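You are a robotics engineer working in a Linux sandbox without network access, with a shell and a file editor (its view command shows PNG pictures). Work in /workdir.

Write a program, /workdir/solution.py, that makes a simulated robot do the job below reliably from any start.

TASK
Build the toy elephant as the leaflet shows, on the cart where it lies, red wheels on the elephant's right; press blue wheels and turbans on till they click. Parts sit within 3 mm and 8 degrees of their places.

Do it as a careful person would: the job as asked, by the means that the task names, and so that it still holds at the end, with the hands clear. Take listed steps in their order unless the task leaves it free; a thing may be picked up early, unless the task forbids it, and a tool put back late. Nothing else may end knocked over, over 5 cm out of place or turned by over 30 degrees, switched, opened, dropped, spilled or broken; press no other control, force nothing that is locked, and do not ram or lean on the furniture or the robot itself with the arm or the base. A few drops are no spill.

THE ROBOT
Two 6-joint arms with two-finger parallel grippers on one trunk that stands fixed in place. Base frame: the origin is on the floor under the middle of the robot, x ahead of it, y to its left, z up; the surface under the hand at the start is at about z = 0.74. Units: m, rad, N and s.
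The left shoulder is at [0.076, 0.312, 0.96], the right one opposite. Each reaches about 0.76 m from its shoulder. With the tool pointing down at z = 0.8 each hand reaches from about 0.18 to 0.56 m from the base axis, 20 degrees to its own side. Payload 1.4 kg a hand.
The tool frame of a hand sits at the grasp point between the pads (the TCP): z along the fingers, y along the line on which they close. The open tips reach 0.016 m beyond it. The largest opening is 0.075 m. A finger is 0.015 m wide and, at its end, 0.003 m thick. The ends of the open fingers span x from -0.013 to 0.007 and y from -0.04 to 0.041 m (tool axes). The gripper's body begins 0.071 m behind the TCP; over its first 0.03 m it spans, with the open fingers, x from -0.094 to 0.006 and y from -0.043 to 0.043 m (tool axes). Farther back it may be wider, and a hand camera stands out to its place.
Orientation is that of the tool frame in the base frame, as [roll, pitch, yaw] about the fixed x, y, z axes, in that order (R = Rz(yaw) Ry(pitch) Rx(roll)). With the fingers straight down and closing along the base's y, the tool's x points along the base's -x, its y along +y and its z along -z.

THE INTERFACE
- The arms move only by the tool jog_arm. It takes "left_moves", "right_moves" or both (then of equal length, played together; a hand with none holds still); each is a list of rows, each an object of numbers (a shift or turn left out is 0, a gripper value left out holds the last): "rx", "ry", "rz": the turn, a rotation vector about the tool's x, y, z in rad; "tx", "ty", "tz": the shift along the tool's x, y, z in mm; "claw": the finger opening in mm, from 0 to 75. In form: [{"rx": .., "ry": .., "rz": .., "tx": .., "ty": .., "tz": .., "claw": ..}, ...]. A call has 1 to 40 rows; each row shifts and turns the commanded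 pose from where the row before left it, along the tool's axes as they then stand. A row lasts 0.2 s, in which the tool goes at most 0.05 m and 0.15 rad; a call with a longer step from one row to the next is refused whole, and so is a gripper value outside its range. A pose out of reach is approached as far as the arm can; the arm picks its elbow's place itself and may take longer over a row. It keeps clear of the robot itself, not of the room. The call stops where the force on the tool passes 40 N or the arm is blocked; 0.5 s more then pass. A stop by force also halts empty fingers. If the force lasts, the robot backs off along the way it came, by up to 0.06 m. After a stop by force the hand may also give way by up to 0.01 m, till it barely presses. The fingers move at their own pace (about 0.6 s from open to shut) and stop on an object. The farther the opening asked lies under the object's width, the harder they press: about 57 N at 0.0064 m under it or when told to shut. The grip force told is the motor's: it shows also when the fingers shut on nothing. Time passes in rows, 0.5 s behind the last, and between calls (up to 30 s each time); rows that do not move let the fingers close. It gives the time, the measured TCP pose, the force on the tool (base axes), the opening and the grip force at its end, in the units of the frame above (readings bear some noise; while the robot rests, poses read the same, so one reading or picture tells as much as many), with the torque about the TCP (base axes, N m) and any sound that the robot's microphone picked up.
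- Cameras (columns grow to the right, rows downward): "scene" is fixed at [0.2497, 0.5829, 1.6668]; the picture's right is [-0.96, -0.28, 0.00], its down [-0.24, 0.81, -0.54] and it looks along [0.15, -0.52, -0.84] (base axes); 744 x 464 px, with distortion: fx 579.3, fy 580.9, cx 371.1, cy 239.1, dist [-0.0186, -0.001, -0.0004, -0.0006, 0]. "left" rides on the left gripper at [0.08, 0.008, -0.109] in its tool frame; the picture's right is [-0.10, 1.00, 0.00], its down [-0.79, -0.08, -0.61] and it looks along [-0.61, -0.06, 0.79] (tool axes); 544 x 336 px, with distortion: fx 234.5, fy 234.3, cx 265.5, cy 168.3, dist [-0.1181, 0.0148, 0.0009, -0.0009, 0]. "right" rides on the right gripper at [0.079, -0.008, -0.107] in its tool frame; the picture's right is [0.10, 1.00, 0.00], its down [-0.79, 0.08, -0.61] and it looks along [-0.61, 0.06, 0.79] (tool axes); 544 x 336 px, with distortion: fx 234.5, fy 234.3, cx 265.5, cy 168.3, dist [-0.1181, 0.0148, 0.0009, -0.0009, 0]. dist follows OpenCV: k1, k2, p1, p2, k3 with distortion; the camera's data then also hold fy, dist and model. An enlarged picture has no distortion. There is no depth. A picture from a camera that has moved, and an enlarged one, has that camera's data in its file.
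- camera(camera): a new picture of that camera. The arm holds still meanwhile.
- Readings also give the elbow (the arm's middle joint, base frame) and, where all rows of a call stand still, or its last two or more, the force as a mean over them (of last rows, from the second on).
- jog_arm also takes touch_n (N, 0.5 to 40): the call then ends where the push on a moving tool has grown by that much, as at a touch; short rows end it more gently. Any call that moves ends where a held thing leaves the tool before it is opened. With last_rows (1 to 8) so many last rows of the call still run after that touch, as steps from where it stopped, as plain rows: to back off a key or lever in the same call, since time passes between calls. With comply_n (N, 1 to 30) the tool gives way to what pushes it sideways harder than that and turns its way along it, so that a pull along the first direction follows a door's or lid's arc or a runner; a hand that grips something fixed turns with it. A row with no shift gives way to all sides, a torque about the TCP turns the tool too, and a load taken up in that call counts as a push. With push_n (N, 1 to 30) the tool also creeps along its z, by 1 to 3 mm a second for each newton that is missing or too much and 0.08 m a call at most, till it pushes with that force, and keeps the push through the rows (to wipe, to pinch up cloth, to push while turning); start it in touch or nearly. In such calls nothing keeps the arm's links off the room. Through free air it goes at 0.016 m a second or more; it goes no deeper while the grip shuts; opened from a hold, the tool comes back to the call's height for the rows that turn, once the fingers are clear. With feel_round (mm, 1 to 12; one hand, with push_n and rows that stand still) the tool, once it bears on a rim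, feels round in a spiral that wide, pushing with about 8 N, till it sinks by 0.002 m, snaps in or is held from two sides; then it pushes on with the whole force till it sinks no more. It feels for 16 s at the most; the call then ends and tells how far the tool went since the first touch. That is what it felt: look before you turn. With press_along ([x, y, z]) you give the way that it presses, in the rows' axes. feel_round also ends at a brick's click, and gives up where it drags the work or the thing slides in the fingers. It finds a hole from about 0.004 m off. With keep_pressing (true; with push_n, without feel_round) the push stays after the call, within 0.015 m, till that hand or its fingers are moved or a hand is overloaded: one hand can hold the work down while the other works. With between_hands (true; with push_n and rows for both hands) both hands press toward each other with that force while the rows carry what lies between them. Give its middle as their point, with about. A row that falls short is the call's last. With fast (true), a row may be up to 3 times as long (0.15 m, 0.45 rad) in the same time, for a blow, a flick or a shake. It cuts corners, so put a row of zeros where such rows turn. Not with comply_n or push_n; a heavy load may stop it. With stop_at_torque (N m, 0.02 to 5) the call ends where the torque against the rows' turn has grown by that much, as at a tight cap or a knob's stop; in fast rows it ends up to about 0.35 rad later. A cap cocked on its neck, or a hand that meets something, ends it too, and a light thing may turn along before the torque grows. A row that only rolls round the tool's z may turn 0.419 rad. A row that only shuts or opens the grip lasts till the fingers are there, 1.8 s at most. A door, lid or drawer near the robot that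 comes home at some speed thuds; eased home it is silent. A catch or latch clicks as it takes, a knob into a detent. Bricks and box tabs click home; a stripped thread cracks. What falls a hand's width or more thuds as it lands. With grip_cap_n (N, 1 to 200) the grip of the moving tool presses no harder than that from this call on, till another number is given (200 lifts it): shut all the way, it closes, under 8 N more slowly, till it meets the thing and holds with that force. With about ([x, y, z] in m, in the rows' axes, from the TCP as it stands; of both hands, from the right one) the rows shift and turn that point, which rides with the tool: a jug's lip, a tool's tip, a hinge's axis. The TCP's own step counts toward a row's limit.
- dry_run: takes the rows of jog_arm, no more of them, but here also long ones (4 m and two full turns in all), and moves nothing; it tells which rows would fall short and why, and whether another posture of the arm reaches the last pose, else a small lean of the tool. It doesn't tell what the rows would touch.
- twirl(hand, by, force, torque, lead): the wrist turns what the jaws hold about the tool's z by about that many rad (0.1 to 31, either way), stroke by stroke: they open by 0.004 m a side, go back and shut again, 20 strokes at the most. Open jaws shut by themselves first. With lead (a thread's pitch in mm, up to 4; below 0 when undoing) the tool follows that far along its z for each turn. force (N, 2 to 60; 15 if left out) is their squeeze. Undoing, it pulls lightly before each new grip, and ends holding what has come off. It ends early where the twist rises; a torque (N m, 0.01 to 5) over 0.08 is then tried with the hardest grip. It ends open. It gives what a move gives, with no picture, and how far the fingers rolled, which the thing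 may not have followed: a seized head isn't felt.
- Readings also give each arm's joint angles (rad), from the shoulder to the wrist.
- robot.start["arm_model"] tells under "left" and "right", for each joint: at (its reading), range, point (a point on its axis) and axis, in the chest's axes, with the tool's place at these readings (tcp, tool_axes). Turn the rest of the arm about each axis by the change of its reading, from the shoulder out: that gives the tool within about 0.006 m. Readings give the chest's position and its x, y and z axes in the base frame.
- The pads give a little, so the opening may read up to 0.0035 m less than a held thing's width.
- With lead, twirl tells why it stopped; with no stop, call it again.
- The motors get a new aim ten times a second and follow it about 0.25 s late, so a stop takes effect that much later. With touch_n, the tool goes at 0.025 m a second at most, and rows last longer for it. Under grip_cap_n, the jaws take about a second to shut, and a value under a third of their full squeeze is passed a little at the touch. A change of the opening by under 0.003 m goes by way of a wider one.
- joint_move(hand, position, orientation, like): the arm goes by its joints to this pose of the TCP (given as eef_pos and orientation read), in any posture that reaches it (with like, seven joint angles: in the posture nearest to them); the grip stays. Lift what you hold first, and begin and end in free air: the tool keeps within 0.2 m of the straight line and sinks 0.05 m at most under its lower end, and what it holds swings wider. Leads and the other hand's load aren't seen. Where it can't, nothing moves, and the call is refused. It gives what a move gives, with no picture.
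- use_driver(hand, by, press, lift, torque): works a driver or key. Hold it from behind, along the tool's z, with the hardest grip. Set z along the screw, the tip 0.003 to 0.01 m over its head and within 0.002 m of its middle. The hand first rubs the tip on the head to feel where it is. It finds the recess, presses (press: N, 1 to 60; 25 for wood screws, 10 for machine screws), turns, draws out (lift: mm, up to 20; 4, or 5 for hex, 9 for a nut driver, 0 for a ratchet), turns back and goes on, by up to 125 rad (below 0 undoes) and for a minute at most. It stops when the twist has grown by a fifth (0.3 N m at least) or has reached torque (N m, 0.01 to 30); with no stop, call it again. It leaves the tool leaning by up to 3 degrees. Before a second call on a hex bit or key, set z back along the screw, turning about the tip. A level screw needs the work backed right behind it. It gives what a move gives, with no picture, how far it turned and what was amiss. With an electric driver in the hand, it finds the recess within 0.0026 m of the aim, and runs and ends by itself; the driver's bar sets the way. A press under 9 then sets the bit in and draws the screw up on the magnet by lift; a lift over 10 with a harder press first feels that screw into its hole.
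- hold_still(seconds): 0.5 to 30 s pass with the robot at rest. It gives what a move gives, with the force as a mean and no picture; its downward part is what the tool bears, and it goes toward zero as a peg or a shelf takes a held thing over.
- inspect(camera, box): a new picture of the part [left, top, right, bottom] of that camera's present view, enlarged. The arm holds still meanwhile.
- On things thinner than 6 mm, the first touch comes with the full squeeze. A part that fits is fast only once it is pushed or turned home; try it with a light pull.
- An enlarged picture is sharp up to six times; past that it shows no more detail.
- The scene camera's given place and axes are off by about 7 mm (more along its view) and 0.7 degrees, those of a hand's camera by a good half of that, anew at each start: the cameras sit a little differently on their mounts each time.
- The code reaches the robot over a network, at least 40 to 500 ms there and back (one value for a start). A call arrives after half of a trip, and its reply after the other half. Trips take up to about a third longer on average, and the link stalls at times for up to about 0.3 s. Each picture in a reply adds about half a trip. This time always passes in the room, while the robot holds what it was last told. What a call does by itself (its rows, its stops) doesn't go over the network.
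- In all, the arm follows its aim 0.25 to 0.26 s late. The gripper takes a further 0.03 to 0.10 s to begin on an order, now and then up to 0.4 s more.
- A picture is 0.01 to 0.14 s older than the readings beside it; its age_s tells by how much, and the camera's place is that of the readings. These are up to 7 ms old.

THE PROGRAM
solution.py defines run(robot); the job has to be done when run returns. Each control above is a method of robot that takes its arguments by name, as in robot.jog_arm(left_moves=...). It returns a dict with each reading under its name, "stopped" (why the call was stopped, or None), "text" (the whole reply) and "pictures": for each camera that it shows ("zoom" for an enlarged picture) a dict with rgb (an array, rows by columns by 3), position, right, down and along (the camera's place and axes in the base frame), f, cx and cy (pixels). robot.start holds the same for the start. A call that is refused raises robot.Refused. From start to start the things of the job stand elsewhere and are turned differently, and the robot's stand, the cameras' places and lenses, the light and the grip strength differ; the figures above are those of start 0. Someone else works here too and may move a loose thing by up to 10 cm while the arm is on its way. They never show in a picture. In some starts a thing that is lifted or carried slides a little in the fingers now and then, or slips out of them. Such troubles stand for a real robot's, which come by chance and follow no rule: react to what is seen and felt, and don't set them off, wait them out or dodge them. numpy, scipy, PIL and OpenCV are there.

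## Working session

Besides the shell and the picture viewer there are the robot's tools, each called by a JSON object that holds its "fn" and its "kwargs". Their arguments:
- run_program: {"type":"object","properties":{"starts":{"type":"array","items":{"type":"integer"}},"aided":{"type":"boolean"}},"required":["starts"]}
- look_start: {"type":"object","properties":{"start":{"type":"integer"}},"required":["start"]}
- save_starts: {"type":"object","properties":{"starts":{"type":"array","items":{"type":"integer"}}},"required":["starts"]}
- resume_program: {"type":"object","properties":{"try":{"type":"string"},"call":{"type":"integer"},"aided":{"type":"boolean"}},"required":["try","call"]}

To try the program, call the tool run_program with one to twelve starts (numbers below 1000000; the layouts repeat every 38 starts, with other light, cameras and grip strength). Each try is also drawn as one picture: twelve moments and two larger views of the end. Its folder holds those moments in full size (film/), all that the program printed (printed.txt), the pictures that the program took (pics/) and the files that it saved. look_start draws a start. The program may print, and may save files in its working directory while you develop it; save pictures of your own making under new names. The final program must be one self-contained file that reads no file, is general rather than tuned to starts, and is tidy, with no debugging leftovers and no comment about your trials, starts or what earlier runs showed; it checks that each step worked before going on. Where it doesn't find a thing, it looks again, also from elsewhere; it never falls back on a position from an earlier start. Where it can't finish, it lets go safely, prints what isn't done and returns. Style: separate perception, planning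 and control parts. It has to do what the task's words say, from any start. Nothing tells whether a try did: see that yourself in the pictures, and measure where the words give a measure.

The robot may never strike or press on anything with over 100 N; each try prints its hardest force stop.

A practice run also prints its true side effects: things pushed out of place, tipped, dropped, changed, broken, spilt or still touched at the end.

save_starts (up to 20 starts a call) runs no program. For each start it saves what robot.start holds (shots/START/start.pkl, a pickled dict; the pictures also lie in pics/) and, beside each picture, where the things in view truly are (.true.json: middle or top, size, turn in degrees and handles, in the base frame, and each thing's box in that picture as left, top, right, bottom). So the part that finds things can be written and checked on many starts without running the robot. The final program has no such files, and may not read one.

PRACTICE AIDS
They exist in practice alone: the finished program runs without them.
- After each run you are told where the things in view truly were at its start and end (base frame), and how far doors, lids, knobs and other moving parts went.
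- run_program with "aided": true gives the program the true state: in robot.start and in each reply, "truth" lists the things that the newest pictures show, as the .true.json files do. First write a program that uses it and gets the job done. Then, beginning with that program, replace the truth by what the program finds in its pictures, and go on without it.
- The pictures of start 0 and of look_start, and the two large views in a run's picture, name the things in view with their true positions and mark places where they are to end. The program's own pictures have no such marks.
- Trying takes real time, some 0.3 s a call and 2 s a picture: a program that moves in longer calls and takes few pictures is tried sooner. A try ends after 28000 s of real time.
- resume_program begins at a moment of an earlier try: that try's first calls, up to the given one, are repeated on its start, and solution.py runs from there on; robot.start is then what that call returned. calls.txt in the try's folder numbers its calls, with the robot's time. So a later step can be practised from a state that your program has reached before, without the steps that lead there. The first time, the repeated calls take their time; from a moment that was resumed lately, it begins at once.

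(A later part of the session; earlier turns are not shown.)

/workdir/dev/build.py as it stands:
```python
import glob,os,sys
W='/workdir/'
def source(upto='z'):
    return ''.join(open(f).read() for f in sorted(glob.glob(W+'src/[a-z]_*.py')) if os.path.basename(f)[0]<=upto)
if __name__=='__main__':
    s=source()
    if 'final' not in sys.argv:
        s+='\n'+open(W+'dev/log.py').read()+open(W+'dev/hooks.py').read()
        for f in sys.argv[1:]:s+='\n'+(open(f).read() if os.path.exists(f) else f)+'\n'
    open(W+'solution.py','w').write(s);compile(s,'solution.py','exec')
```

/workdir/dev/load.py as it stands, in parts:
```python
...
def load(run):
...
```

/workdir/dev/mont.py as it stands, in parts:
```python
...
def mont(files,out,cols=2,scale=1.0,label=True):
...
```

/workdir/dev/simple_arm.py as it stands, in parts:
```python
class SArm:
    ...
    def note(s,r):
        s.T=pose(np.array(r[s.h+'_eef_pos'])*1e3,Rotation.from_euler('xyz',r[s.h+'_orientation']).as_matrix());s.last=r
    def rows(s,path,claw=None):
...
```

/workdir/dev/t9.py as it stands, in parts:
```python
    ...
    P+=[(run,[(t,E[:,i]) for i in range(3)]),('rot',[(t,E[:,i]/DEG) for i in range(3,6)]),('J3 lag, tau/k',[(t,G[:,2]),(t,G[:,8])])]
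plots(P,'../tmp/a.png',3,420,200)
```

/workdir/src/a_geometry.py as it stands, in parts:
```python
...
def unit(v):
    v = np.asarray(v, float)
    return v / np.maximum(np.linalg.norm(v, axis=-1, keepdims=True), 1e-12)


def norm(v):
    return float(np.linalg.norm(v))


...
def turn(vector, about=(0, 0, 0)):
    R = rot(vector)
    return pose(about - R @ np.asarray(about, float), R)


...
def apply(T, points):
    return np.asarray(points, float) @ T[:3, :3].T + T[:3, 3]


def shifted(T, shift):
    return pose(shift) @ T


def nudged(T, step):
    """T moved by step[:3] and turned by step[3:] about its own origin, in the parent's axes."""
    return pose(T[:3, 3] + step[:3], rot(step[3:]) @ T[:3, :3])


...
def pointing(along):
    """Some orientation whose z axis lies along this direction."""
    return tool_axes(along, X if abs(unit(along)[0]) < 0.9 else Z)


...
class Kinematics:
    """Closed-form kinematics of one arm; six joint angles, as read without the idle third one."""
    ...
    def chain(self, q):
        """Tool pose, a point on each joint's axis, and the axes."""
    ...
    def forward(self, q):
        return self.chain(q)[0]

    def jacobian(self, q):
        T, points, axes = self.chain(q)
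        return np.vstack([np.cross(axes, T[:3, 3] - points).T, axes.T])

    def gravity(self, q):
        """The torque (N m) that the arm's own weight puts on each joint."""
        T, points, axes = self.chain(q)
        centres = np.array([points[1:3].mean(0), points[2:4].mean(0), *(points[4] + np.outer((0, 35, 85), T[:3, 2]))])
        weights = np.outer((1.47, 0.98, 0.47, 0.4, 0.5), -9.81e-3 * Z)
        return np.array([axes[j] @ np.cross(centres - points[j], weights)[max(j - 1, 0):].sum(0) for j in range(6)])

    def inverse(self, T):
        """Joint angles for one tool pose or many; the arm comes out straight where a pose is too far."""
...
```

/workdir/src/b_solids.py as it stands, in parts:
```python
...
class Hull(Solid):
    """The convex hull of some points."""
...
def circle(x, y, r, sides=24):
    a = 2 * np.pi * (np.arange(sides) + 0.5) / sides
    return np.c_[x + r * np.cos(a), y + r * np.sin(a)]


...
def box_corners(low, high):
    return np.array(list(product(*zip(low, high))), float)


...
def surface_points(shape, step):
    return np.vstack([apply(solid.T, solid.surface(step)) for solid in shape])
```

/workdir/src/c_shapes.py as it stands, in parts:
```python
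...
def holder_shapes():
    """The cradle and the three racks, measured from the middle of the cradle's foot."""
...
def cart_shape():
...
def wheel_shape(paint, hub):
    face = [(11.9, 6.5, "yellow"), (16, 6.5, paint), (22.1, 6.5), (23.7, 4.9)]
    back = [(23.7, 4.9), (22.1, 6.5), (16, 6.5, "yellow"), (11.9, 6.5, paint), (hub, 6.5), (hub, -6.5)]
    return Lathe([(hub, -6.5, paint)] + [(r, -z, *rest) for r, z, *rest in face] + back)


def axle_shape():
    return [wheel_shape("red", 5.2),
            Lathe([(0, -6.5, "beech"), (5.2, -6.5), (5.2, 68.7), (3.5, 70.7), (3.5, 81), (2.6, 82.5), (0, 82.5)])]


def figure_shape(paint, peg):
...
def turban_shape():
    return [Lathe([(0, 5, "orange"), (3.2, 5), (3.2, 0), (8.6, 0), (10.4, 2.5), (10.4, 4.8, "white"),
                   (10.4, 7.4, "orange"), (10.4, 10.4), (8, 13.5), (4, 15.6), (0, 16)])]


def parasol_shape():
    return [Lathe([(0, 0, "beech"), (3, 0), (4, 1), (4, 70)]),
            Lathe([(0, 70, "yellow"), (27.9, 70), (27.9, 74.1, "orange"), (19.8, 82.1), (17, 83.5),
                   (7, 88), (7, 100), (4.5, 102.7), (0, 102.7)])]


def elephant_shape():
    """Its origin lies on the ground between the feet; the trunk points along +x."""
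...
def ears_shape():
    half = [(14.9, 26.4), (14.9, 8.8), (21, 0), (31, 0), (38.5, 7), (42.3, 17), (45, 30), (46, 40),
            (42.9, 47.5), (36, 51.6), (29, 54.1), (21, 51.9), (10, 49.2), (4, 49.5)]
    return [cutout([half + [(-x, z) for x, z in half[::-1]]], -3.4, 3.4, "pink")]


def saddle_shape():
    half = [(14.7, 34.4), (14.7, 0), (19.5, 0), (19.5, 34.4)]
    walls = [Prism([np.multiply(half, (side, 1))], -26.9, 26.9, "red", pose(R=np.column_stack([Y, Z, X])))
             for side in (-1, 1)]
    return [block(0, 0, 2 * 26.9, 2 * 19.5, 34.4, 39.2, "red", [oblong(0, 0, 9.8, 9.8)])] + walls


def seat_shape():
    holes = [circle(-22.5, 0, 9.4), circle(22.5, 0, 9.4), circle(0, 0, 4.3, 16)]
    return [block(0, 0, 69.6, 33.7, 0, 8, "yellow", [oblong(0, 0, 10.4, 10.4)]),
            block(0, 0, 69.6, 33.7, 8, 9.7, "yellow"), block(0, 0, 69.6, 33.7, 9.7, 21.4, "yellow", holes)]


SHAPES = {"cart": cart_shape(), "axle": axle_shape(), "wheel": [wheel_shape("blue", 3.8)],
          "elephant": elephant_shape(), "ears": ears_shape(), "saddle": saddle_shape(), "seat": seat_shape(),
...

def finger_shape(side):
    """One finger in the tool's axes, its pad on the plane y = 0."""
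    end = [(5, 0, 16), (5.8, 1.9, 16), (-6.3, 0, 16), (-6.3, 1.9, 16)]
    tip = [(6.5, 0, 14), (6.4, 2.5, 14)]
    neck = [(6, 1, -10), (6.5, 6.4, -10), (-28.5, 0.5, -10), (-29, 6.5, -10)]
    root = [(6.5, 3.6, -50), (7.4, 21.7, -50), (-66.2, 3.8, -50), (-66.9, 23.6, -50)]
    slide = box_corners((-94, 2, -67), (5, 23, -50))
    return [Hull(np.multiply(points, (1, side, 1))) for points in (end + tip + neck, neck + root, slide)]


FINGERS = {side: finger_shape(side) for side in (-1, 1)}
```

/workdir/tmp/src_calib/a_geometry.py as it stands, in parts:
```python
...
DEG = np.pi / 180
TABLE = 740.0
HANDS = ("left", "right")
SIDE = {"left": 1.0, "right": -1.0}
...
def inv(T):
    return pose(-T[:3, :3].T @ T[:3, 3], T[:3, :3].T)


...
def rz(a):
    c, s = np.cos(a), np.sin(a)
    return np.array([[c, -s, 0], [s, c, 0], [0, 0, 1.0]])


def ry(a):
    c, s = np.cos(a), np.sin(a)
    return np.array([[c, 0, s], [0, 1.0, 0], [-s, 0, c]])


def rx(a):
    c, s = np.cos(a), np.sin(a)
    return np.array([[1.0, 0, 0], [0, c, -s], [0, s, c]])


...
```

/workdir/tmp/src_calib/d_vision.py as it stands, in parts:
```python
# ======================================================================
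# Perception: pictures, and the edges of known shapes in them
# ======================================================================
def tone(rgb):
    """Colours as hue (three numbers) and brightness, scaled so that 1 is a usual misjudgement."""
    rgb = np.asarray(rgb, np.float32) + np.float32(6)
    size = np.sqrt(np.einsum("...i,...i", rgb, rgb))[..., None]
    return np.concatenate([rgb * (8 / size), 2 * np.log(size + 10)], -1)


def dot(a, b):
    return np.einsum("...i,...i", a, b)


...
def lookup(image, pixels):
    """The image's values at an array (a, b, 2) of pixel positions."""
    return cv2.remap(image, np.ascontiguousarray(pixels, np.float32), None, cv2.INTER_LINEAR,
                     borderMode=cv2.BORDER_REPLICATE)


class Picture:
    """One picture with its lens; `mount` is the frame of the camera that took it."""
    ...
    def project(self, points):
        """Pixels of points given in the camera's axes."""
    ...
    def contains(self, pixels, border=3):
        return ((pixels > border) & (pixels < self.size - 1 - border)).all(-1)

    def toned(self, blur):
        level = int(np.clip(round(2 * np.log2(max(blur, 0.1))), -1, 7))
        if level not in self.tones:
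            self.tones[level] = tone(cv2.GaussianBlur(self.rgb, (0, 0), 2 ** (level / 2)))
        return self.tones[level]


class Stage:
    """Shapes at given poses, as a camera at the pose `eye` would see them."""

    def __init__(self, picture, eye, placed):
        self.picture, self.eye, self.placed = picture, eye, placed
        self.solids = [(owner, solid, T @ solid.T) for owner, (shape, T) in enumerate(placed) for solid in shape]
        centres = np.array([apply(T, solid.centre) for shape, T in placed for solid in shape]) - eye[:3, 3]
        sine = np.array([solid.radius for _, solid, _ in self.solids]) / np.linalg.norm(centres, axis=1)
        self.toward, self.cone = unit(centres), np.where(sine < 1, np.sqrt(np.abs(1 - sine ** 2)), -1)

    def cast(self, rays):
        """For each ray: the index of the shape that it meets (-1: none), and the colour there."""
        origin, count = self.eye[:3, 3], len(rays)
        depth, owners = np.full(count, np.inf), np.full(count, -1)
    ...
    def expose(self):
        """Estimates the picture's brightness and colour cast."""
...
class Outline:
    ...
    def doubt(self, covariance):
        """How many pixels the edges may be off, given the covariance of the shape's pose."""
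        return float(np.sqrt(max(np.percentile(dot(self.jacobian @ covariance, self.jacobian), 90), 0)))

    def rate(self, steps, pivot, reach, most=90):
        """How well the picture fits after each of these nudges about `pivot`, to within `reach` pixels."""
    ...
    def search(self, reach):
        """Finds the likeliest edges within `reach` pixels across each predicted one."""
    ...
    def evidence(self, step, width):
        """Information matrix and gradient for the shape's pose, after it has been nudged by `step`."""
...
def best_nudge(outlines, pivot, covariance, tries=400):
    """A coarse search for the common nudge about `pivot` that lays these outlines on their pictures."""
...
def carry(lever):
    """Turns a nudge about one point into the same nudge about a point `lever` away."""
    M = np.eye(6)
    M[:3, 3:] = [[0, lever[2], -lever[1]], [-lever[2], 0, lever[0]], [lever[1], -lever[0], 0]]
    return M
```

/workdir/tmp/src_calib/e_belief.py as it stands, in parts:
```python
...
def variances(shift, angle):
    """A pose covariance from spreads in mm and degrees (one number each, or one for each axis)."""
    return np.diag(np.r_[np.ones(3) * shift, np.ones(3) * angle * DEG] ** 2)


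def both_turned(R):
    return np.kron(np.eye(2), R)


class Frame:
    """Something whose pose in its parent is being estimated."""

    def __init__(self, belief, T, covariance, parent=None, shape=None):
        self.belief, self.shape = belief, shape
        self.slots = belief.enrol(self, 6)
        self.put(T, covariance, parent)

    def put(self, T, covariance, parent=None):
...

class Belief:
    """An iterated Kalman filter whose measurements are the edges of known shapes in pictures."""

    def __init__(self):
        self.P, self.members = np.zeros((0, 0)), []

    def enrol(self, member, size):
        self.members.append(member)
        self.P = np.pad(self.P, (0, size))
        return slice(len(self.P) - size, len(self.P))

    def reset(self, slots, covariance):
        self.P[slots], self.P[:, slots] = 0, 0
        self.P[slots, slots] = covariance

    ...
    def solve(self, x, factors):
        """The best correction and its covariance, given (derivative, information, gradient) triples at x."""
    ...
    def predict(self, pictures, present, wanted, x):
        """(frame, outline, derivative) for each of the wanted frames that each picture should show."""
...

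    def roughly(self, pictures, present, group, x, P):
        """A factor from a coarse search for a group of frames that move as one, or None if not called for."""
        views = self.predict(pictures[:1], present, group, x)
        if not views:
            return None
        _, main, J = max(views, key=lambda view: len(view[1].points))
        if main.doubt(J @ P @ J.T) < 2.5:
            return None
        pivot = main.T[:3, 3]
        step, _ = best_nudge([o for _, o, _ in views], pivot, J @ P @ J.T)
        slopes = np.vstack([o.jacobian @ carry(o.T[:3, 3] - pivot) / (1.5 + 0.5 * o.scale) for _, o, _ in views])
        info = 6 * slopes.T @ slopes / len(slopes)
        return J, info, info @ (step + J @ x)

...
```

```bash
cd /workdir && python - <<'EOF'
s=open('src/c_shapes.py').read()
a=s.index('SHAPES = {');
s=s[:a].replace("2 * 26.9, 2 * 19.5","53.8, 39")+'''def finger_shape(side):
    """One finger in the tool's axes, its pad on the plane y = 0: the tip, the root and the slide."""
    tip = [(5, 0, 16), (5.8, 1.9, 16), (-6.3, 0, 16), (-6.3, 1.9, 16), (6.5, 0, 14), (6.4, 2.5, 14)]
    neck = [(6, 0.7, -10), (6.5, 6.4, -10), (-28.5, 0.5, -10), (-29, 6.5, -10)]
    root = [(6.5, 3.6, -50), (7.4, 21.7, -50), (-69, 3.8, -50), (-69, 23.6, -50)]
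    slide = box_corners((-94, 2, -67), (5, 23, -50))
    return [Hull(np.multiply(points, (1, side, 1))) for points in (tip + neck, neck + root, slide)]


def hand_shape(side):
    """The palm, the motors behind it and the camera on its rod, in the tool's axes."""
    camera = apply(pose((80, 8 * side, -109), ry(-37.5 * DEG)), box_corners((-16, -16, -27), (16, 16, -1)))
    return [Hull(box_corners((-94, -43, -92), (6, 43, -64))), rod((-44, 0, -90), (-44, 0, -198), 33),
            Hull(camera), rod((-30, 0, -110), (88, 8 * side, -122), 9)]


FINGERS = {side: finger_shape(side) for side in (-1, 1)}
LINKS = [[rod(-30 * Z, (length + 30) * Z, radius, paint)] for length, radius, paint in
         ((Kinematics.UPPER, 42, "white"), (Kinematics.FORE, 42, "white"), (Kinematics.WRIST, 40, "black"))]
TRUNK = Hull(box_corners((-200, -360, 0), (115, 360, 1000)))
LEAFLET = Hull([(x, y, z) for x, z in ((258, 0), (386, 270), (450, 0)) for y in (-205, 225)], "white")
NEIGHBOURS = [Hull(box_corners(*box)) for box in (
    ((-115, -470, 0), (-55, -408, 22)), ((-190, -800, 0), (300, -445, 66)), ((-190, 445, 0), (300, 800, 50)))]
WORK_AREA = np.array([(-240, -440), (340, 430)])
SPARE_AREA = np.array([(-170, -340), (210, 340)])


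class Kind:
    """What is known of one sort of part.

    turns: how many turns about its z leave it looking the same (ROUND for a turned part).
    rests: the directions that point down when it lies on the table, the usual one first.
    pinches: (point, closing axis, width, cost) for each way that the fingers may close on it.
    """

    def __init__(self, name, shape, paint, turns, rests, pinches):
        self.name, self.shape, self.paint, self.pinches = name, shape, PAINT[paint], pinches
        self.round = turns == ROUND
        self.symmetries = np.array([pose(R=rz(2 * np.pi * i / turns)) for i in range(turns)])
        self.points = surface_points(shape, 3)
        self.hulls = [Hull(solid.corners) for solid in shape]
        self.centre = (self.points.min(0) + self.points.max(0)) / 2
        if self.round:
            self.centre[:2] = 0
        self.radius = np.linalg.norm(self.points - self.centre, axis=1).max()
        self.rests = [self.resting(unit(down)) for down in rests]

    def resting(self, down):
        """Its pose on the table with its centre over the origin, and the angle after which that pose repeats."""
        R = np.eye(3) if down[2] < -0.999 else pointing(-down).T
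        period = 2 * np.pi / (len(self.symmetries) if abs(down[2]) > 0.999 else 1)
        return pose(np.r_[-(R @ self.centre)[:2], -(self.points @ R[2]).min()], R), period


ROUND = 24
FIGURE_PINCHES = [(18 * Z, X, 17.6, 0), (9 * Z, X, 17.6, 0.3)]
CART = Kind("cart", cart_shape(), "pine", 2, [], [])
AXLE = Kind("axle", axle_shape(), "red", ROUND, [(0.966, 0, 0.26), -Z],
            [(16 * X, Z, 13, 0), (-3 * Z, X, 47.4, 2.5), (25 * Z, X, 10.4, 1)])
WHEEL = Kind("wheel", [wheel_shape("blue", 3.8)], "blue", ROUND, [-Z, X],
             [(z * Z, X, 47.4, cost) for z, cost in ((0, 0), (2, 0.1), (-2, 0.1), (3.5, 0.4), (-3.5, 0.4))])
ELEPHANT = Kind("elephant", elephant_shape(), "grey", 1, [-Z, Y, -Y],
                [((15, 0, 68), Y, 27.8, 0), ((-20, 0, 68), Y, 27.8, 1), ((65, 0, 78), Y, 27.8, 1),
                 ((-4, 0, 95), X, 9.1, 2), ((33, 0, 10), X, 25.3, 2)])
EARS = Kind("ears", ears_shape(), "pink", 2, [Y],
            [((0, 0, 40), Y, 6.8, 0), ((28, 0, 40), Y, 6.8, 0), ((36, 0, 34), Y, 6.8, 0.2),
             ((30, 0, 17), X, 27.5, 1), ((28, 0, 27), Z, 54, 1)])
SADDLE = Kind("saddle", saddle_shape(), "red", 2, [-Z, Z, Y, X],
              [(30 * Z, Y, 39, 0), (36 * Z, X, 53.8, 0.8), (12 * Z, Y, 39, 1), ((0, 17, 20), X, 53.8, 1)])
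SEAT = Kind("seat", seat_shape(), "yellow", 2, [-Z, Z, Y, X],
            [(13 * Z, Y, 33.7, 0), ((20, 0, 13), Y, 33.7, 0.8), (11 * Z, Z, 21.4, 1), (13 * Z, X, 69.6, 2)])
RIDER = Kind("rider", figure_shape("blue", True), "blue", ROUND, [-Z, X], FIGURE_PINCHES)
GUARD = Kind("guard", figure_shape("green", False), "green", ROUND, [-Z, X], FIGURE_PINCHES)
TURBAN = Kind("turban", turban_shape(), "orange", ROUND, [-Z, X, Z], [(7 * Z, X, 20.8, 0), (8.5 * Z, X, 20.8, 0.4)])
PARASOL = Kind("parasol", parasol_shape(), "orange", ROUND, [(0.777, 0, 0.629), (0.945, 0, -0.327)],
               [(26 * Z, X, 8, 0), (48 * Z, X, 8, 0), (72 * Z, X, 55.8, 0.5), (95 * Z, X, 14, 0.3)])
LOOSE_KINDS = (PARASOL, ELEPHANT, SADDLE, SEAT, RIDER, RIDER, GUARD, GUARD, TURBAN, TURBAN)

ACROSS = rx(np.pi / 2)
RACKED = [(AXLE, pose((x, 238, 27.6), ACROSS)) for x in (-115, -35)]
RACKED += [(WHEEL, pose((x, -150, 27.6), ACROSS)) for x in (-115, -35)]
RACKED += [(EARS, pose((100, -187, 4), rz(np.pi / 2)))]


class Site:
    """A place in the toy: a part of this kind belongs at the pose T on the part at the site `base`.

    It goes in along `way`, by `depth` from where its point `lead` could first touch (both in its own axes).
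    `play` is how far (mm, degrees) it can shift there, and `clicks` says that it has to be pressed home.
    """

    def __init__(self, name, kind, base, T, depth, play, way=-Z, lead=0, clicks=False):
        self.name, self.kind, self.base, self.T = name, kind, base, T
        self.depth, self.play, self.way, self.lead, self.clicks = depth, play, way, lead * Z, clicks


def leaflet_steps():
    """The sites in the leaflet's order. The elephant faces the robot, which puts the red wheels on its right."""
    ends = (("front", -1), ("rear", 1))
    axles = [Site(f"{end} axle", AXLE, None, pose((80.1 * s, 38, 27.6), ACROSS), 74.5, (0.6, 0.5), Z, 82.5)
             for end, s in ends]
    wheels = [Site(f"{end} blue wheel", WHEEL, axle, pose(76 * Z), 13, (0.3, 1), lead=-6.5, clicks=True)
              for (end, _), axle in zip(ends, axles)]
    elephant = Site("elephant", ELEPHANT, None, pose(47.6 * Z, rz(np.pi)), 6, (0.7, 0.6))
    ears = Site("ears", EARS, elephant, pose((50.1, 0, 51.2), rz(np.pi / 2)), 50, (0.6, 1.5), lead=26.4)
    saddle = Site("saddle", SADDLE, elephant, pose((-4, 0, 53.5)), 35, (0.4, 1), lead=15)
    seat = Site("seat", SEAT, elephant, pose((-4, 0, 93.3)), 9, (0.4, 2))
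    riders = [Site(f"{end} rider", RIDER, seat, pose((-22.5 * s, 0, 9.9)), 12, (0.4, 0.7)) for end, s in ends[::-1]]
    turbans = [Site(f"{end} turban", TURBAN, rider, pose(42 * Z), 6, (0.3, 2), clicks=True)
               for (end, _), rider in zip(ends[::-1], riders)]
    parasol = Site("parasol", PARASOL, seat, pose(9.9 * Z), 12, (0.3, 2))
    guards = [Site(f"{end} guard", GUARD, None, pose((113.1 * s, 0, 47.6)), 6, (0.5, 0.7)) for end, s in ends[::-1]]
    return [*axles, *wheels, elephant, ears, saddle, seat, *riders, *turbans, parasol, *guards]


SITES = leaflet_steps()
'''
open('src/c_shapes.py','w').write(s)

s=open('src/e_belief.py').read()
a=s.index('class Frame:');b=s.index('class Belief:')
s=s[:a]+'''class Fixed:
    """Something whose pose in its parent is known."""

    def __init__(self, T, parent=None, shape=None):
        self.T, self.parent, self.shape = T, parent, shape

    def locate(self, x):
        """The pose in the base frame for the correction x, and its derivative."""
        return self.mounted(self.T, x)[:2]

    def mounted(self, T, x):
        if self.parent is None:
            return T, np.zeros((6, len(x))), np.eye(3)
        above, J = self.parent.locate(x)
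        T = above @ T
        return T, carry(T[:3, 3] - above[:3, 3]) @ J, above[:3, :3]

    @property
    def pose(self):
        return self.T if self.parent is None else self.parent.pose @ self.T


class Frame(Fixed):
    """Something whose pose in its parent is being estimated."""

    def __init__(self, belief, T, covariance, parent=None, shape=None):
        super().__init__(T, parent, shape)
        self.belief, self.slots = belief, belief.enrol(self, covariance)

    def put(self, T, covariance, parent):
        self.T, self.parent = T, parent
        self.belief.reset(self.slots, covariance)

    def hand_to(self, parent, covariance):
        """Makes it ride on another frame from where it is now."""
        self.put(inv(parent.pose) @ self.pose, covariance, parent)

    def loosen(self, covariance):
        self.belief.P[self.slots, self.slots] += covariance

    def locate(self, x):
        T, J, axes = self.mounted(nudged(self.T, x[self.slots]), x)
        J[:, self.slots] = both_turned(axes)
        return T, J

    def accept(self, x):
        self.T = nudged(self.T, x[self.slots])


class Linkage:
    """The end of an arm: where its joints are read to be, corrected by the errors being estimated.

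    These are, six numbers each: the joints' offsets, the pose of the arm's base, the joints' give under load,
    and their play, which changes with every move.
    """

    LIKELY = np.r_[np.zeros(9), np.array([0, -0.85, 0, 0, 0.04, 0.03, 0.3, 0.4, 0]) * DEG, np.zeros(6)]
    SPREAD = np.r_[np.array([0.6, 0.6, 0.7, 2.3, 1.6, 2.5]) * DEG, 9, 3, 3,
                   np.array([0.25, 0.35, 0.1, 0, 0.02, 0.08, 0.15, 0.2, 0, 0.06, 0.035, 0.045, 0.08, 0.08, 0.08]) * DEG]
    BACKLASH = np.array([0.11, 0.02, 0, 0.02, 0.03, 0.04]) * DEG
    DROOP = np.array([0, 0, 0, 0.08, 0.1, 0]) * DEG

    def __init__(self, belief, kinematics):
        self.belief, self.kinematics = belief, kinematics
        self.errors, self.slots = self.LIKELY.copy(), belief.enrol(self, np.diag(self.SPREAD ** 2))
        self.q, self.load, self.slack, self.memo = np.zeros(6), np.zeros(6), np.zeros(6), None

    def read(self, q, sense):
        """Takes new joint readings; `sense` tells which way each joint last turned."""
        kept = np.exp(-np.abs(q - self.q).max() / DEG)
        play = np.arange(self.slots.stop - 6, self.slots.stop)
        self.errors[18:] *= kept
        self.belief.P[play] *= kept
        self.belief.P[:, play] *= kept
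        self.belief.P[play, play] += (1 - kept ** 2) * self.SPREAD[18:] ** 2
        self.q, self.load, self.slack, self.memo = q, self.kinematics.gravity(q), -self.BACKLASH * sense, None

    def base(self, errors):
        return shifted(turn(errors[9:12], self.kinematics.base), errors[6:9])

    def bend(self, errors, load):
        return errors[:6] + errors[12:18] * load + errors[18:] + self.DROOP * np.tanh(load / 0.05)

    def evaluate(self, errors):
        if self.memo is None or not np.array_equal(self.memo[0], errors):
            q, base = self.q + self.slack + self.bend(errors, self.load), self.base(errors)
            T, J = base @ self.kinematics.forward(q), both_turned(base[:3, :3]) @ self.kinematics.jacobian(q)
            self.memo = errors.copy(), T, np.hstack([J, carry(T[:3, 3] - self.kinematics.base), J * self.load, J])
        return self.memo[1:]

    def locate(self, x):
        J = np.zeros((6, len(x)))
        T, J[:, self.slots] = self.evaluate(self.errors + x[self.slots])
        return T, J

    def accept(self, x):
        self.errors = self.errors + x[self.slots]

    @property
    def pose(self):
        return self.evaluate(self.errors)[0]


'''+s[b:]
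s=s.replace('''    def enrol(self, member, size):
        self.members.append(member)
        self.P = np.pad(self.P, (0, size))
        return slice(len(self.P) - size, len(self.P))
''','''    def enrol(self, member, covariance):
        slots = slice(len(self.P), len(self.P) + len(covariance))
        self.members.append(member)
        self.P = np.pad(self.P, (0, len(covariance)))
        self.reset(slots, covariance)
        return slots
''')
s=s.replace('''def both_turned(R):
    return np.kron(np.eye(2), R)
''','''def both_turned(R):
    M = np.zeros((6, 6))
    M[:3, :3] = M[3:, 3:] = R
    return M
''')
a=s.index('    def roughly(')
s=s[:a]+'''    def roughly(self, picture, present, group, x, P):
        """A factor from a coarse search for a group of frames that move as one, or None if not called for."""
        views = self.predict([picture], present, group, x)
        if not views:
            return None
        _, main, J = max(views, key=lambda view: len(view[1].points))
        if main.doubt(J @ P @ J.T) < max(2.5, 1.2 * main.scale):
            return None
        pivot = main.T[:3, 3]
        step, score = best_nudge([o for _, o, _ in views], pivot, J @ P @ J.T)
        slopes = np.vstack([o.jacobian @ carry(o.T[:3, 3] - pivot) / (1.5 + 0.5 * o.scale) for _, o, _ in views])
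        info = 6 * slopes.T @ slopes / len(slopes)
        return (J, info, info @ (step + J @ x)) if score > 0.12 else None

    def fit(self, pictures, present, wanted, searches=()):
        """Fits the pictures without changing the belief; `searches` lists (picture, frames) for coarse searches."""
        x, P, hints, views = np.zeros(len(self.P)), self.P, [], []
        for picture, group in searches:
            hint = self.roughly(picture, present, group, x, P)
            if hint is not None:
                hints.append(hint)
                x, P = self.solve(0 * x, hints)
        for _ in range(4):
            views = self.predict(pictures, present, wanted, x)
            if not views:
                return Fit(0 * x, self.P.copy(), views)
            start, widths = x, [min(o.doubt(J @ P @ J.T), 10) + o.noise for _, o, J in views]
            for (_, o, _), width in zip(views, widths):
                o.search(3 * width + 2)
            for shrink in (1.5, 1, 0.7, 0.45, 0.3, 0.2, 0.1):
                factors = [(J, *o.evidence(J @ (x - start), shrink * width)) for (_, o, J), width in zip(views, widths)]
                x, P = self.solve(x, factors)
            moved = np.outer(x - start, x - start)
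            if max(o.doubt(J @ moved @ J.T) / (1 + 0.5 * o.scale) for _, o, J in views) < 1.5:
                break
            P = P + 0.1 * moved
        sound = [factor for factor, (_, o, _) in zip(factors, views) if o.support > 0.28]
        return Fit(*self.solve(x, self.refreshed(sound, x)), views) if sound else Fit(0 * x, self.P.copy(), views)

    def adopt(self, fit):
        self.P = fit.P
        for member in self.members:
            member.accept(fit.x)


class Fit:
    def __init__(self, x, P, views):
        self.x, self.P, self.views = x, P, views

    def outlines(self, *frames):
        return [o for frame, o, _ in self.views if frame in frames]

    def count(self, *frames):
        return sum(len(o.points) for o in self.outlines(*frames))

    def support(self, *frames):
        """The share of these frames' predicted edges that the pictures bear out."""
        return sum(o.weights.sum() for o in self.outlines(*frames)) / max(self.count(*frames), 1)

    def best_support(self, frame):
        """The same for the one picture that bears the frame out best."""
        return max((o.weights.sum() / (len(o.points) + 5) for o in self.outlines(frame)), default=0)
'''
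s=s.replace('''            for shrink in (1.5, 1, 0.7, 0.45, 0.3, 0.2, 0.1):
                factors = [(J, *o.evidence(J @ (x - start), shrink * width)) for (_, o, J), width in zip(views, widths)]
                x, P = self.solve(x, factors)
''','''            for shrink in (1.5, 1, 0.7, 0.45, 0.3, 0.2, 0.1):
                x, P = self.solve(x, [(J, *o.evidence(J @ (x - start), shrink * width))
                                      for (_, o, J), width in zip(views, widths)])
''').replace('''        sound = [factor for factor, (_, o, _) in zip(factors, views) if o.support > 0.28]
        return Fit(*self.solve(x, self.refreshed(sound, x)), views) if''','''        sound = [(J, *o.evidence(J @ (x - start), 0)) for _, o, J in views if o.support > 0.28]
        return Fit(*self.solve(x, sound), views) if''')
open('src/e_belief.py','w').write(s)
s=open('src/d_vision.py').read()
s=s.replace('''            self.tones[level] = tone(cv2.GaussianBlur(self.rgb, (0, 0), 2 ** (level / 2)))
        return self.tones[level]
''','''            self.tones[level] = tone(cv2.GaussianBlur(self.rgb, (0, 0), 2 ** (level / 2)))
        return self.tones[level]

    def sight(self, pixels):
        """Directions through these pixels in the base frame."""
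        return self.rays(np.asarray(pixels, float)) @ self.mount.pose[:3, :3].T

    @cached_property
    def paints(self):
        """The likeliest paint of each pixel."""
        shades = np.array([0.3, 0.45, 0.7, 1, 1.25])
        due = tone(np.minimum(COLOURS[:, None] * shades[:, None] * self.gain, 255)).reshape(-1, 4)
        weight = np.float32([1, 1, 1, 0.35])
        tones = self.toned(0.7)
        nearest = [(row @ (2 * due * weight).T - dot(due, due * weight)).argmax(1) for row in tones]
        return np.array(nearest) // len(shades)
''')
open('src/d_vision.py','w').write(s)
EOF
cat > src/f_world.py <<'EOF'


# ======================================================================
# Perception: the hands, the cameras and the parts, and how to find them
# ======================================================================

SEEN = 0.4
ON_TABLE = variances((1, 1, 0.05), (0.1, 0.1, 3))
SLIGHTLY = variances(0.15, 0.2)


def camera_pose(data):
    u, _, v = np.linalg.svd(np.column_stack([data["right"], data["down"], data["along"]]))
    return pose(1000 * np.array(data["position"]), u @ v)


def tool_reading(reply, hand):
    return pose(1000 * np.array(reply[hand + "_eef_pos"]),
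                Rotation.from_euler("xyz", reply[hand + "_orientation"]).as_matrix())


class Camera(Frame):
    def __init__(self, robot, name, belief, T, covariance, parent=None):
        super().__init__(belief, T, covariance, parent)
        self.robot, self.name = robot, name
        self.first = Picture(robot.start["pictures"][name], self)

    def shoot(self):
        return Picture(self.robot.camera(camera=self.name)["pictures"][self.name], self)

    def box(self, point, radius):
        """The part of the view that holds this ball, or None if it lies outside."""
        seen, size = apply(inv(self.pose), point), self.first.size
        middle = self.first.project(seen)
        if seen[2] < 30 or not self.first.contains(middle):
            return None
        half = np.clip(radius * self.first.focal[0] / seen[2] / size[1], 1 / 12, 1 / 2) * size
        middle = np.clip(middle, half, size - half)
        return [int(round(v)) for v in (*(middle - half), *(middle + half))]

    def zoom(self, point, radius):
        box = self.box(point, radius)
        return box and Picture(self.robot.inspect(camera=self.name, box=box)["pictures"]["zoom"], self)


class Hand(Frame):
    """The true tool frame of an arm, with all that rides on it."""

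    def __init__(self, robot, name, belief):
        self.name, self.kinematics = name, Kinematics(name)
        self.linkage = Linkage(belief, self.kinematics)
        super().__init__(belief, pose((0.4, 0, -1)), variances(0.4, 0.1), self.linkage, hand_shape(SIDE[name]))
        mount = inv(tool_reading(robot.start, name)) @ camera_pose(robot.start["pictures"][name])
        self.camera = Camera(robot, name, belief, mount, variances(3.2, 0.25), self)
        self.fingers = [Fixed(pose(), self, shape) for shape in FINGERS.values()]
        self.links = [Fixed(pose(), None, shape) for shape in LINKS]
        self.opening, self.held = 75.0, None

    def read(self, q, sense, opening):
        self.linkage.read(q, sense)
        self.opening = opening
        for finger, side in zip(self.fingers, FINGERS):
            finger.T = pose(side * opening / 2 * Y)
        for link, T in zip(self.links, self.link_poses(q)):
            link.T = T

    def joints(self, T):
        """About what the joints read when the tool is truly at this pose, or at each of these."""
        errors = self.linkage.errors
        return self.kinematics.inverse(inv(self.linkage.base(errors)) @ T @ inv(self.T)) - errors[:6]

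    def exact_joints(self, T):
        q, errors = self.joints(T), self.linkage.errors
        return q + errors[:6] - self.linkage.bend(errors, self.kinematics.gravity(q))

    def tool_at(self, q):
        errors = self.linkage.errors
        return self.linkage.base(errors) @ self.kinematics.forward(q + errors[:6]) @ self.T

    def margin(self, T):
        return self.kinematics.margin(self.joints(T))

    def link_poses(self, q):
        errors = self.linkage.errors
        points = apply(self.linkage.base(errors), self.kinematics.chain(q + errors[:6])[1])
        return [pose(a, pointing(b - a)) for a, b in zip(points[1:4], points[2:5])]

    def body(self, T, opening):
        """(shape, pose) of the fingers, the hand and the arm's links with the tool at T."""
        fingers = [(shape, T @ pose(side * opening / 2 * Y)) for side, shape in FINGERS.items()]
        return [*fingers, (self.shape, T), *zip(LINKS, self.link_poses(self.joints(T)))]


class Part(Frame):
    def __init__(self, belief, kind, parent, T=None, covariance=ON_TABLE):
        super().__init__(belief, pose() if T is None else T, covariance, parent, kind.shape)
        self.kind, self.known, self.site = kind, T is not None, None

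    @property
    def centre(self):
        return apply(self.pose, self.kind.centre)


class World:
    """All that is believed about the room. The frame `bench` carries the holders and whatever lies on the table."""

    def __init__(self, robot):
        belief = self.belief = Belief()
        self.hands = {name: Hand(robot, name, belief) for name in HANDS}
        self.scene = Camera(robot, "scene", belief, camera_pose(robot.start["pictures"]["scene"]), variances(7, 0.6))
        self.bench = Frame(belief, pose(), variances(0, 0))
        self.holders = [Fixed(pose(), self.bench, shape) for shape in holder_shapes()]
        self.leaflet = Fixed(pose(), self.bench, [LEAFLET])
        self.cart = Part(belief, CART, self.bench, pose(), variances((0.5, 0.5, 0.05), (0.05, 0.05, 0.4)))
        self.parts = [Part(belief, kind, self.bench, T, variances((0.5, 0.5, 0.2), 0.7)) for kind, T in RACKED]
        self.parts += [Part(belief, kind, self.bench) for kind in LOOSE_KINDS]

    def things(self):
        return [*self.holders, self.cart, *(part for part in self.parts if part.known)]

    def present(self):
        arms = [frame for hand in self.hands.values() for frame in (hand, *hand.fingers, *hand.links)]
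        return [*self.things(), self.leaflet, *arms]

    def other(self, hand):
        return next(other for other in self.hands.values() if other is not hand)

    def part_at(self, site):
        """The part that fills a site; the cart is the base of all."""
        return self.cart if site is None else next((part for part in self.parts if part.site is site), None)

    def goal(self, site):
        """Where the part of a site belongs, as the toy stands now."""
        base = self.part_at(site.base)
        return (self.goal(site.base) if base is None else base.pose) @ site.T

    def stage(self, picture):
        stage = Stage(picture, picture.mount.pose, [(frame.shape, frame.pose) for frame in self.present()])
        if picture.gain is None:
            stage.expose()
        return stage

    def in_sight(self, camera, part):
        """The share of a part that a camera should see."""
        if camera.box(part.centre, 1) is None:
            return 0.0
        points, present = part.kind.points, self.present()
        rays = unit(apply(part.pose, points[::len(points) // 40]) - camera.pose[:3, 3])
        stage = Stage(None, camera.pose, [(frame.shape, frame.pose) for frame in present])
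        return float(np.mean(stage.cast(rays)[0] == present.index(part)))

    def fit(self, pictures, sought=()):
        """Fits all known things; the sought ones may be well off, and are searched for in the first picture."""
        things = self.things()
        steady = [thing for thing in things if thing not in sought and not isinstance(thing.parent, Hand)]
        searches = [(picture, steady) for picture in pictures] + [(pictures[0], [part]) for part in sought]
        return self.belief.fit(pictures, self.present(), things, searches)

    def observe(self, pictures):
        fit = self.fit(pictures)
        if any(o.support > SEEN and len(o.points) > 25 for _, o, _ in fit.views):
            self.belief.adopt(fit)
        return fit

    def follow(self, part, pictures, strays):
        """Refits a part, allowing it the least of these covariances that explains the pictures; is it there?"""
        if not pictures:
            return False
        prior, best = self.belief.P.copy(), None
        for stray in strays:
            part.loosen(stray)
            fit = self.fit(pictures, [part])
            self.belief.P = prior.copy()
            if best is None or fit.support(part) > best.support(part) + 0.03:
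                best = fit
            if best.support(part) > 0.62 and stray is not strays[0]:
                break
        if best.best_support(part) < SEEN:
            return False
        self.belief.adopt(best)
        return True

    def find_bench(self, picture):
        """Searches a picture for the cart and the racks around it."""
        spots, rated = np.array(list(product(np.arange(-50, 50, 8), repeat=2))), []
        for middle in product(np.arange(300, 601, 100), np.arange(-200, 301, 100)):
            self.bench.put(pose((*middle, TABLE)), variances(0, 0), None)
            picture.gain = None
            outlines = self.stage(picture).outlines(range(len(self.things()))).values()
            steps = np.c_[spots, np.zeros((len(spots), 4))]
            scores = sum((o.rate(steps, o.T[:3, 3], 2 + 3 * o.scale, 30) for o in outlines), np.zeros(len(steps)))
            rated.append((scores.max(), *(middle + spots[scores.argmax()])))
        for _, x, y in sorted(rated, reverse=True)[:3]:
            self.bench.put(pose((x, y, TABLE)), variances((12, 12, 1), (0.1, 0.1, 2)), None)
            picture.gain = None
            fit = self.fit([picture])
            if fit.support(*self.things()) > SEEN and fit.count(*self.things()) > 150:
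                self.belief.adopt(fit)
                return True
        return False

    def find_fingers(self, hand):
        """Finds how a hand's camera sits from the fingers in its view."""
        picture = hand.camera.zoom(hand.pose[:3, 3], 25 + hand.opening / 3)
        fit = self.belief.fit([picture], self.present(), hand.fingers, [(picture, hand.fingers)])
        if fit.support(*hand.fingers) > SEEN:
            self.belief.adopt(fit)
        return fit.support(*hand.fingers) > SEEN

    def patches(self, picture, kind):
        """Patches of a kind's paint that no known thing explains: (place on the bench, pixels), likeliest first."""
        mask = picture.paints == kind.paint
        if kind is PARASOL:
            mask |= picture.paints == PAINT["yellow"]
        count, labels = cv2.connectedComponents(cv2.morphologyEx(mask.astype(np.uint8), cv2.MORPH_OPEN, np.ones((2, 2))))
        stage, eye, found = self.stage(picture), picture.mount.pose[:3, 3], []
        height = apply(self.bench.pose @ kind.rests[0][0], kind.centre)[2]
        for label in np.flatnonzero(np.bincount(labels.ravel(), minlength=count)[1:] >= 12) + 1:
            pixels = np.argwhere(labels == label)[:, ::-1]
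            area, pixels = len(pixels), pixels[::len(pixels) // 60 + 1]
            rays = picture.sight(pixels)
            free = (stage.cast(rays)[0] < 0) & (rays[:, 2] < -0.1)
            if free.any():
                ray = unit(rays[free].mean(0))
                distance = (height - eye[2]) / ray[2]
                spot = apply(inv(self.bench.pose), eye + distance * ray)[:2]
                size = np.sqrt(area * free.mean()) * distance / picture.focal[0] / kind.radius
                if 0.3 < size < 3.5 and (WORK_AREA[0] < spot).all() and (spot < WORK_AREA[1]).all():
                    found.append((abs(np.log(size)) - free.mean(), spot, rays[free]))
        return [(spot, rays) for _, spot, rays in sorted(found, key=lambda item: item[0])]

    def guesses(self, part, picture, spot, rests):
        """Poses on the bench near a spot in which the part would best fit a picture, with their scores."""
        self.stage(picture)
        kind, bench, rated = part.kind, self.bench.pose, []
        near = [(thing.shape, thing.pose) for thing in self.present()]
        reach = 3 + 0.2 * kind.radius
        for rest, period in rests:
            for yaw in np.arange(0, period - 0.01, 22.5 * DEG):
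                T = bench @ pose((*spot, 0), rz(yaw)) @ rest
                outline = Stage(picture, picture.mount.pose, [(part.shape, T), *near]).outlines([0], 80).get(0)
                if outline is not None and len(outline.points) > 25:
                    pivot = apply(T, kind.centre)
                    spin = 10 if period > 1 else 0
                    step, score = best_nudge([outline], pivot, variances((reach, reach, 0), (0, 0, spin)), 120)
                    rated.append((score, inv(bench) @ shifted(turn(step[3:], pivot) @ T, step[:3])))
        return sorted(rated, key=lambda item: -item[0])

    def find(self, part, picture, rests, most=4):
        """Looks for a part in a wide picture, and makes sure of it in an enlarged one."""
        camera, kind = picture.mount, part.kind
        part.known = False
        for spot, rays in self.patches(picture, kind)[:most]:
            close = camera.zoom(apply(self.bench.pose @ pose((*spot, 0)) @ rests[0][0], kind.centre), kind.radius + 20)
            tried = []
            for score, T in self.guesses(part, close, spot, rests)[:3] if close else ():
                if score > 0.2:
                    part.put(T, 4 * ON_TABLE, self.bench)
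                    part.known = True
                    if np.mean(self.stage(picture).cast(rays)[0] >= 0) > 0.55:
                        tried.append((self.fit([close]), T))
                    part.known = False
            fit, T = max(tried, key=lambda item: item[0].best_support(part), default=(None, None))
            if fit is not None and fit.best_support(part) > SEEN:
                part.put(T, 4 * ON_TABLE, self.bench)
                part.known = True
                self.belief.adopt(fit)
                return True
        return False
EOF
cat > dev/off.py <<'EOF'
import os;os.environ['OPENBLAS_NUM_THREADS']='1'
import sys,json,pickle,time,glob;sys.path[:0]=['/workdir/dev']
from load import *
import build
open('/workdir/tmp/lib.py','w').write(build.source())
exec(compile(build.source(),'/workdir/tmp/lib.py','exec'),globals())
from mont import mont
np.set_printoptions(precision=2,suppress=True,linewidth=200)
KINDS={k.name:k for k in (CART,AXLE,WHEEL,ELEPHANT,EARS,SADDLE,SEAT,RIDER,GUARD,TURBAN,PARASOL)}
def save(f,im):cv2.imwrite(f,im[...,::-1])
def truths(n):
    T={}
    for f in glob.glob(f'/workdir/shots/{n}/pics/*.true.json'):
        for t in json.load(open(f))['things']:
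            if 'centre' in t:T[t['name'],tuple(t['centre'])]=t
    return list(T.values())
def overlay(pic,views,sc=1):
    im=cv2.resize(np.clip(pic.rgb,0,255).astype(np.uint8),None,fx=sc,fy=sc,interpolation=cv2.INTER_CUBIC)
    for f,o,J in views:
        if o.picture is not pic:continue
        w=getattr(o,'weights',np.zeros(len(o.pixels)))
        for u,k in zip(o.pixels,w):
            cv2.circle(im,tuple(int(v) for v in np.round(((u+.5)*sc-.5)*16)),14,(0,255,0) if k>.5 else (255,0,255),-1,cv2.LINE_AA,4)
    return im
class Still:
    """fake robot: start pictures only; zooms are resampled crops"""
    def __init__(s,n):s.start=pickle.load(open(f'/workdir/shots/{n}/start.pkl','rb'));s.n=0
    def camera(s,camera):return s.start
    def inspect(s,camera,box):
        s.n+=1;p=s.start['pictures'][camera];k=min(2.5,p['rgb'].shape[1]/(box[2]-box[0]))
        im=cv2.resize(np.asarray(p['rgb'])[box[1]:box[3],box[0]:box[2]],None,fx=k,fy=k,interpolation=cv2.INTER_CUBIC)
        return {'pictures':{'zoom':dict(p,rgb=im,f=p['f']*k,fy=p['fy']*k,cx=(p['cx']-box[0])*k,cy=(p['cy']-box[1])*k)}}
def world_of(r):
    w=World(r)
    for n,h in w.hands.items():h.read(h.kinematics.inverse(tool_reading(r.start,n)),np.zeros(6),75)
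    return w
EOF
cat > dev/t11.py <<'EOF'
from off import *
ims=[]
for n in map(int,sys.argv[1:]):
    r=Still(n);w=world_of(r);t0=time.time();pic=w.scene.first
    ok=w.find_bench(pic);tr=truths(n);e=[t for t in tr if 'ears' in t['name']][0]['centre'];C=np.array([e[0]*1e3-100,e[1]*1e3+187,740])
    line=f'{n} {ok} {(w.bench.T[:2,3]-C[:2]).round()} {time.time()-t0:.1f}s '
    for p in w.parts:
        if p.known:continue
        if w.find(p,pic,p.kind.rests[:1]):
            c=apply(p.T,p.kind.centre);d=min(norm((np.array(t['centre'])*1e3-C-c)[:2]) for t in tr+[dict(name=p.kind.name,centre=[0,0,0])] if t['name'].endswith(p.kind.name))
            line+=f' {p.kind.name[:3]}{d:.0f}'
        else:line+=f' NO-{p.kind.name}'
    print(line,f'{time.time()-t0:.1f}s',r.n,flush=True)
    ims+=[overlay(pic,w.fit([pic]).views),COLOURS[pic.paints].astype(np.uint8)]
mont(ims[:8],'../tmp/a.png',2,.85)
EOF
cd dev; time python t11.py $(seq 0 19)
```

```text
0 True [-3. -1.] 0.8s  par1 ele2 NO-saddle NO-seat NO-rider NO-rider NO-guard NO-guard tur1 tur0 2.6s 16
1 True [-2. 10.] 0.8s  par0 ele1 NO-saddle NO-seat NO-rider NO-rider NO-guard NO-guard tur1 tur1 2.1s 8
2 True [-1. -9.] 1.0s  NO-parasol ele0 sad1 sea1 rid1 NO-rider NO-guard NO-guard NO-turban NO-turban 4.0s 23
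3 True [ 9. -3.] 0.9s  NO-parasol ele1 NO-saddle sea1 NO-rider NO-rider NO-guard NO-guard NO-turban NO-turban 3.7s 26
4 True [ 8. -4.] 0.9s  par0 ele2 NO-saddle sea0 NO-rider NO-rider NO-guard NO-guard tur1 NO-turban 2.9s 14
5 True [11.  5.] 1.0s  par1 ele1 NO-saddle sea1 NO-rider NO-rider NO-guard NO-guard NO-turban NO-turban 3.1s 15
6 True [6. 1.] 0.9s  par0 ele1 NO-saddle sea0 rid1 NO-rider NO-guard NO-guard tur0 tur1 3.3s 13
7 True [8. 5.] 0.9s  NO-parasol ele1 sad1 sea1 rid1 NO-rider NO-guard NO-guard NO-turban NO-turban 3.1s 11
8 True [3. 3.] 0.9s  NO-parasol NO-elephant NO-saddle sea1 NO-rider NO-rider NO-guard NO-guard tur0 tur0 3.2s 16
9 True [-5.  7.] 0.9s  par1 NO-elephant NO-saddle NO-seat NO-rider NO-rider NO-guard NO-guard tur1 NO-turban 2.2s 11
10 True [16. -3.] 1.0s  par1 ele1 NO-saddle sea1 NO-rider NO-rider NO-guard NO-guard NO-turban NO-turban 3.6s 14
11 True [-1.  6.] 1.0s  par1 ele2 NO-saddle sea0 rid1 NO-rider NO-guard NO-guard NO-turban NO-turban 3.6s 21
12 True [-5.  3.] 1.0s  par1 ele1 sad1 sea1 rid0 NO-rider NO-guard NO-guard tur0 tur0 3.8s 18
13 True [ 3. -6.] 1.0s  NO-parasol ele1 NO-saddle sea0 rid1 NO-rider NO-guard NO-guard NO-turban NO-turban 4.1s 26
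14 True [4. 6.] 1.0s  par1 NO-elephant NO-saddle sea1 NO-rider NO-rider NO-guard NO-guard NO-turban NO-turban 3.2s 25
15 True [  1. -15.] 0.9s  par1 NO-elephant NO-saddle sea0 NO-rider NO-rider NO-guard NO-guard tur1 tur0 1.9s 5
16 True [7. 8.] 0.9s  NO-parasol ele2 NO-saddle sea1 rid2 NO-rider NO-guard NO-guard tur1 tur1 3.4s 17
17 True [ -6. -11.] 0.8s  par0 ele1 sad0 sea1 rid2 NO-rider NO-guard NO-guard tur1 tur1 3.4s 14
18 True [ 7. -7.] 0.8s  NO-parasol NO-elephant NO-saddle NO-seat NO-rider NO-rider NO-guard NO-guard NO-turban NO-turban 2.1s 13
19 True [8. 4.] 0.9s  NO-parasol ele1 NO-saddle sea0 NO-rider NO-rider NO-guard NO-guard tur1 NO-turban 2.8s 10
real	1m5.927s
user	1m3.786s
sys	0m0.545s
```

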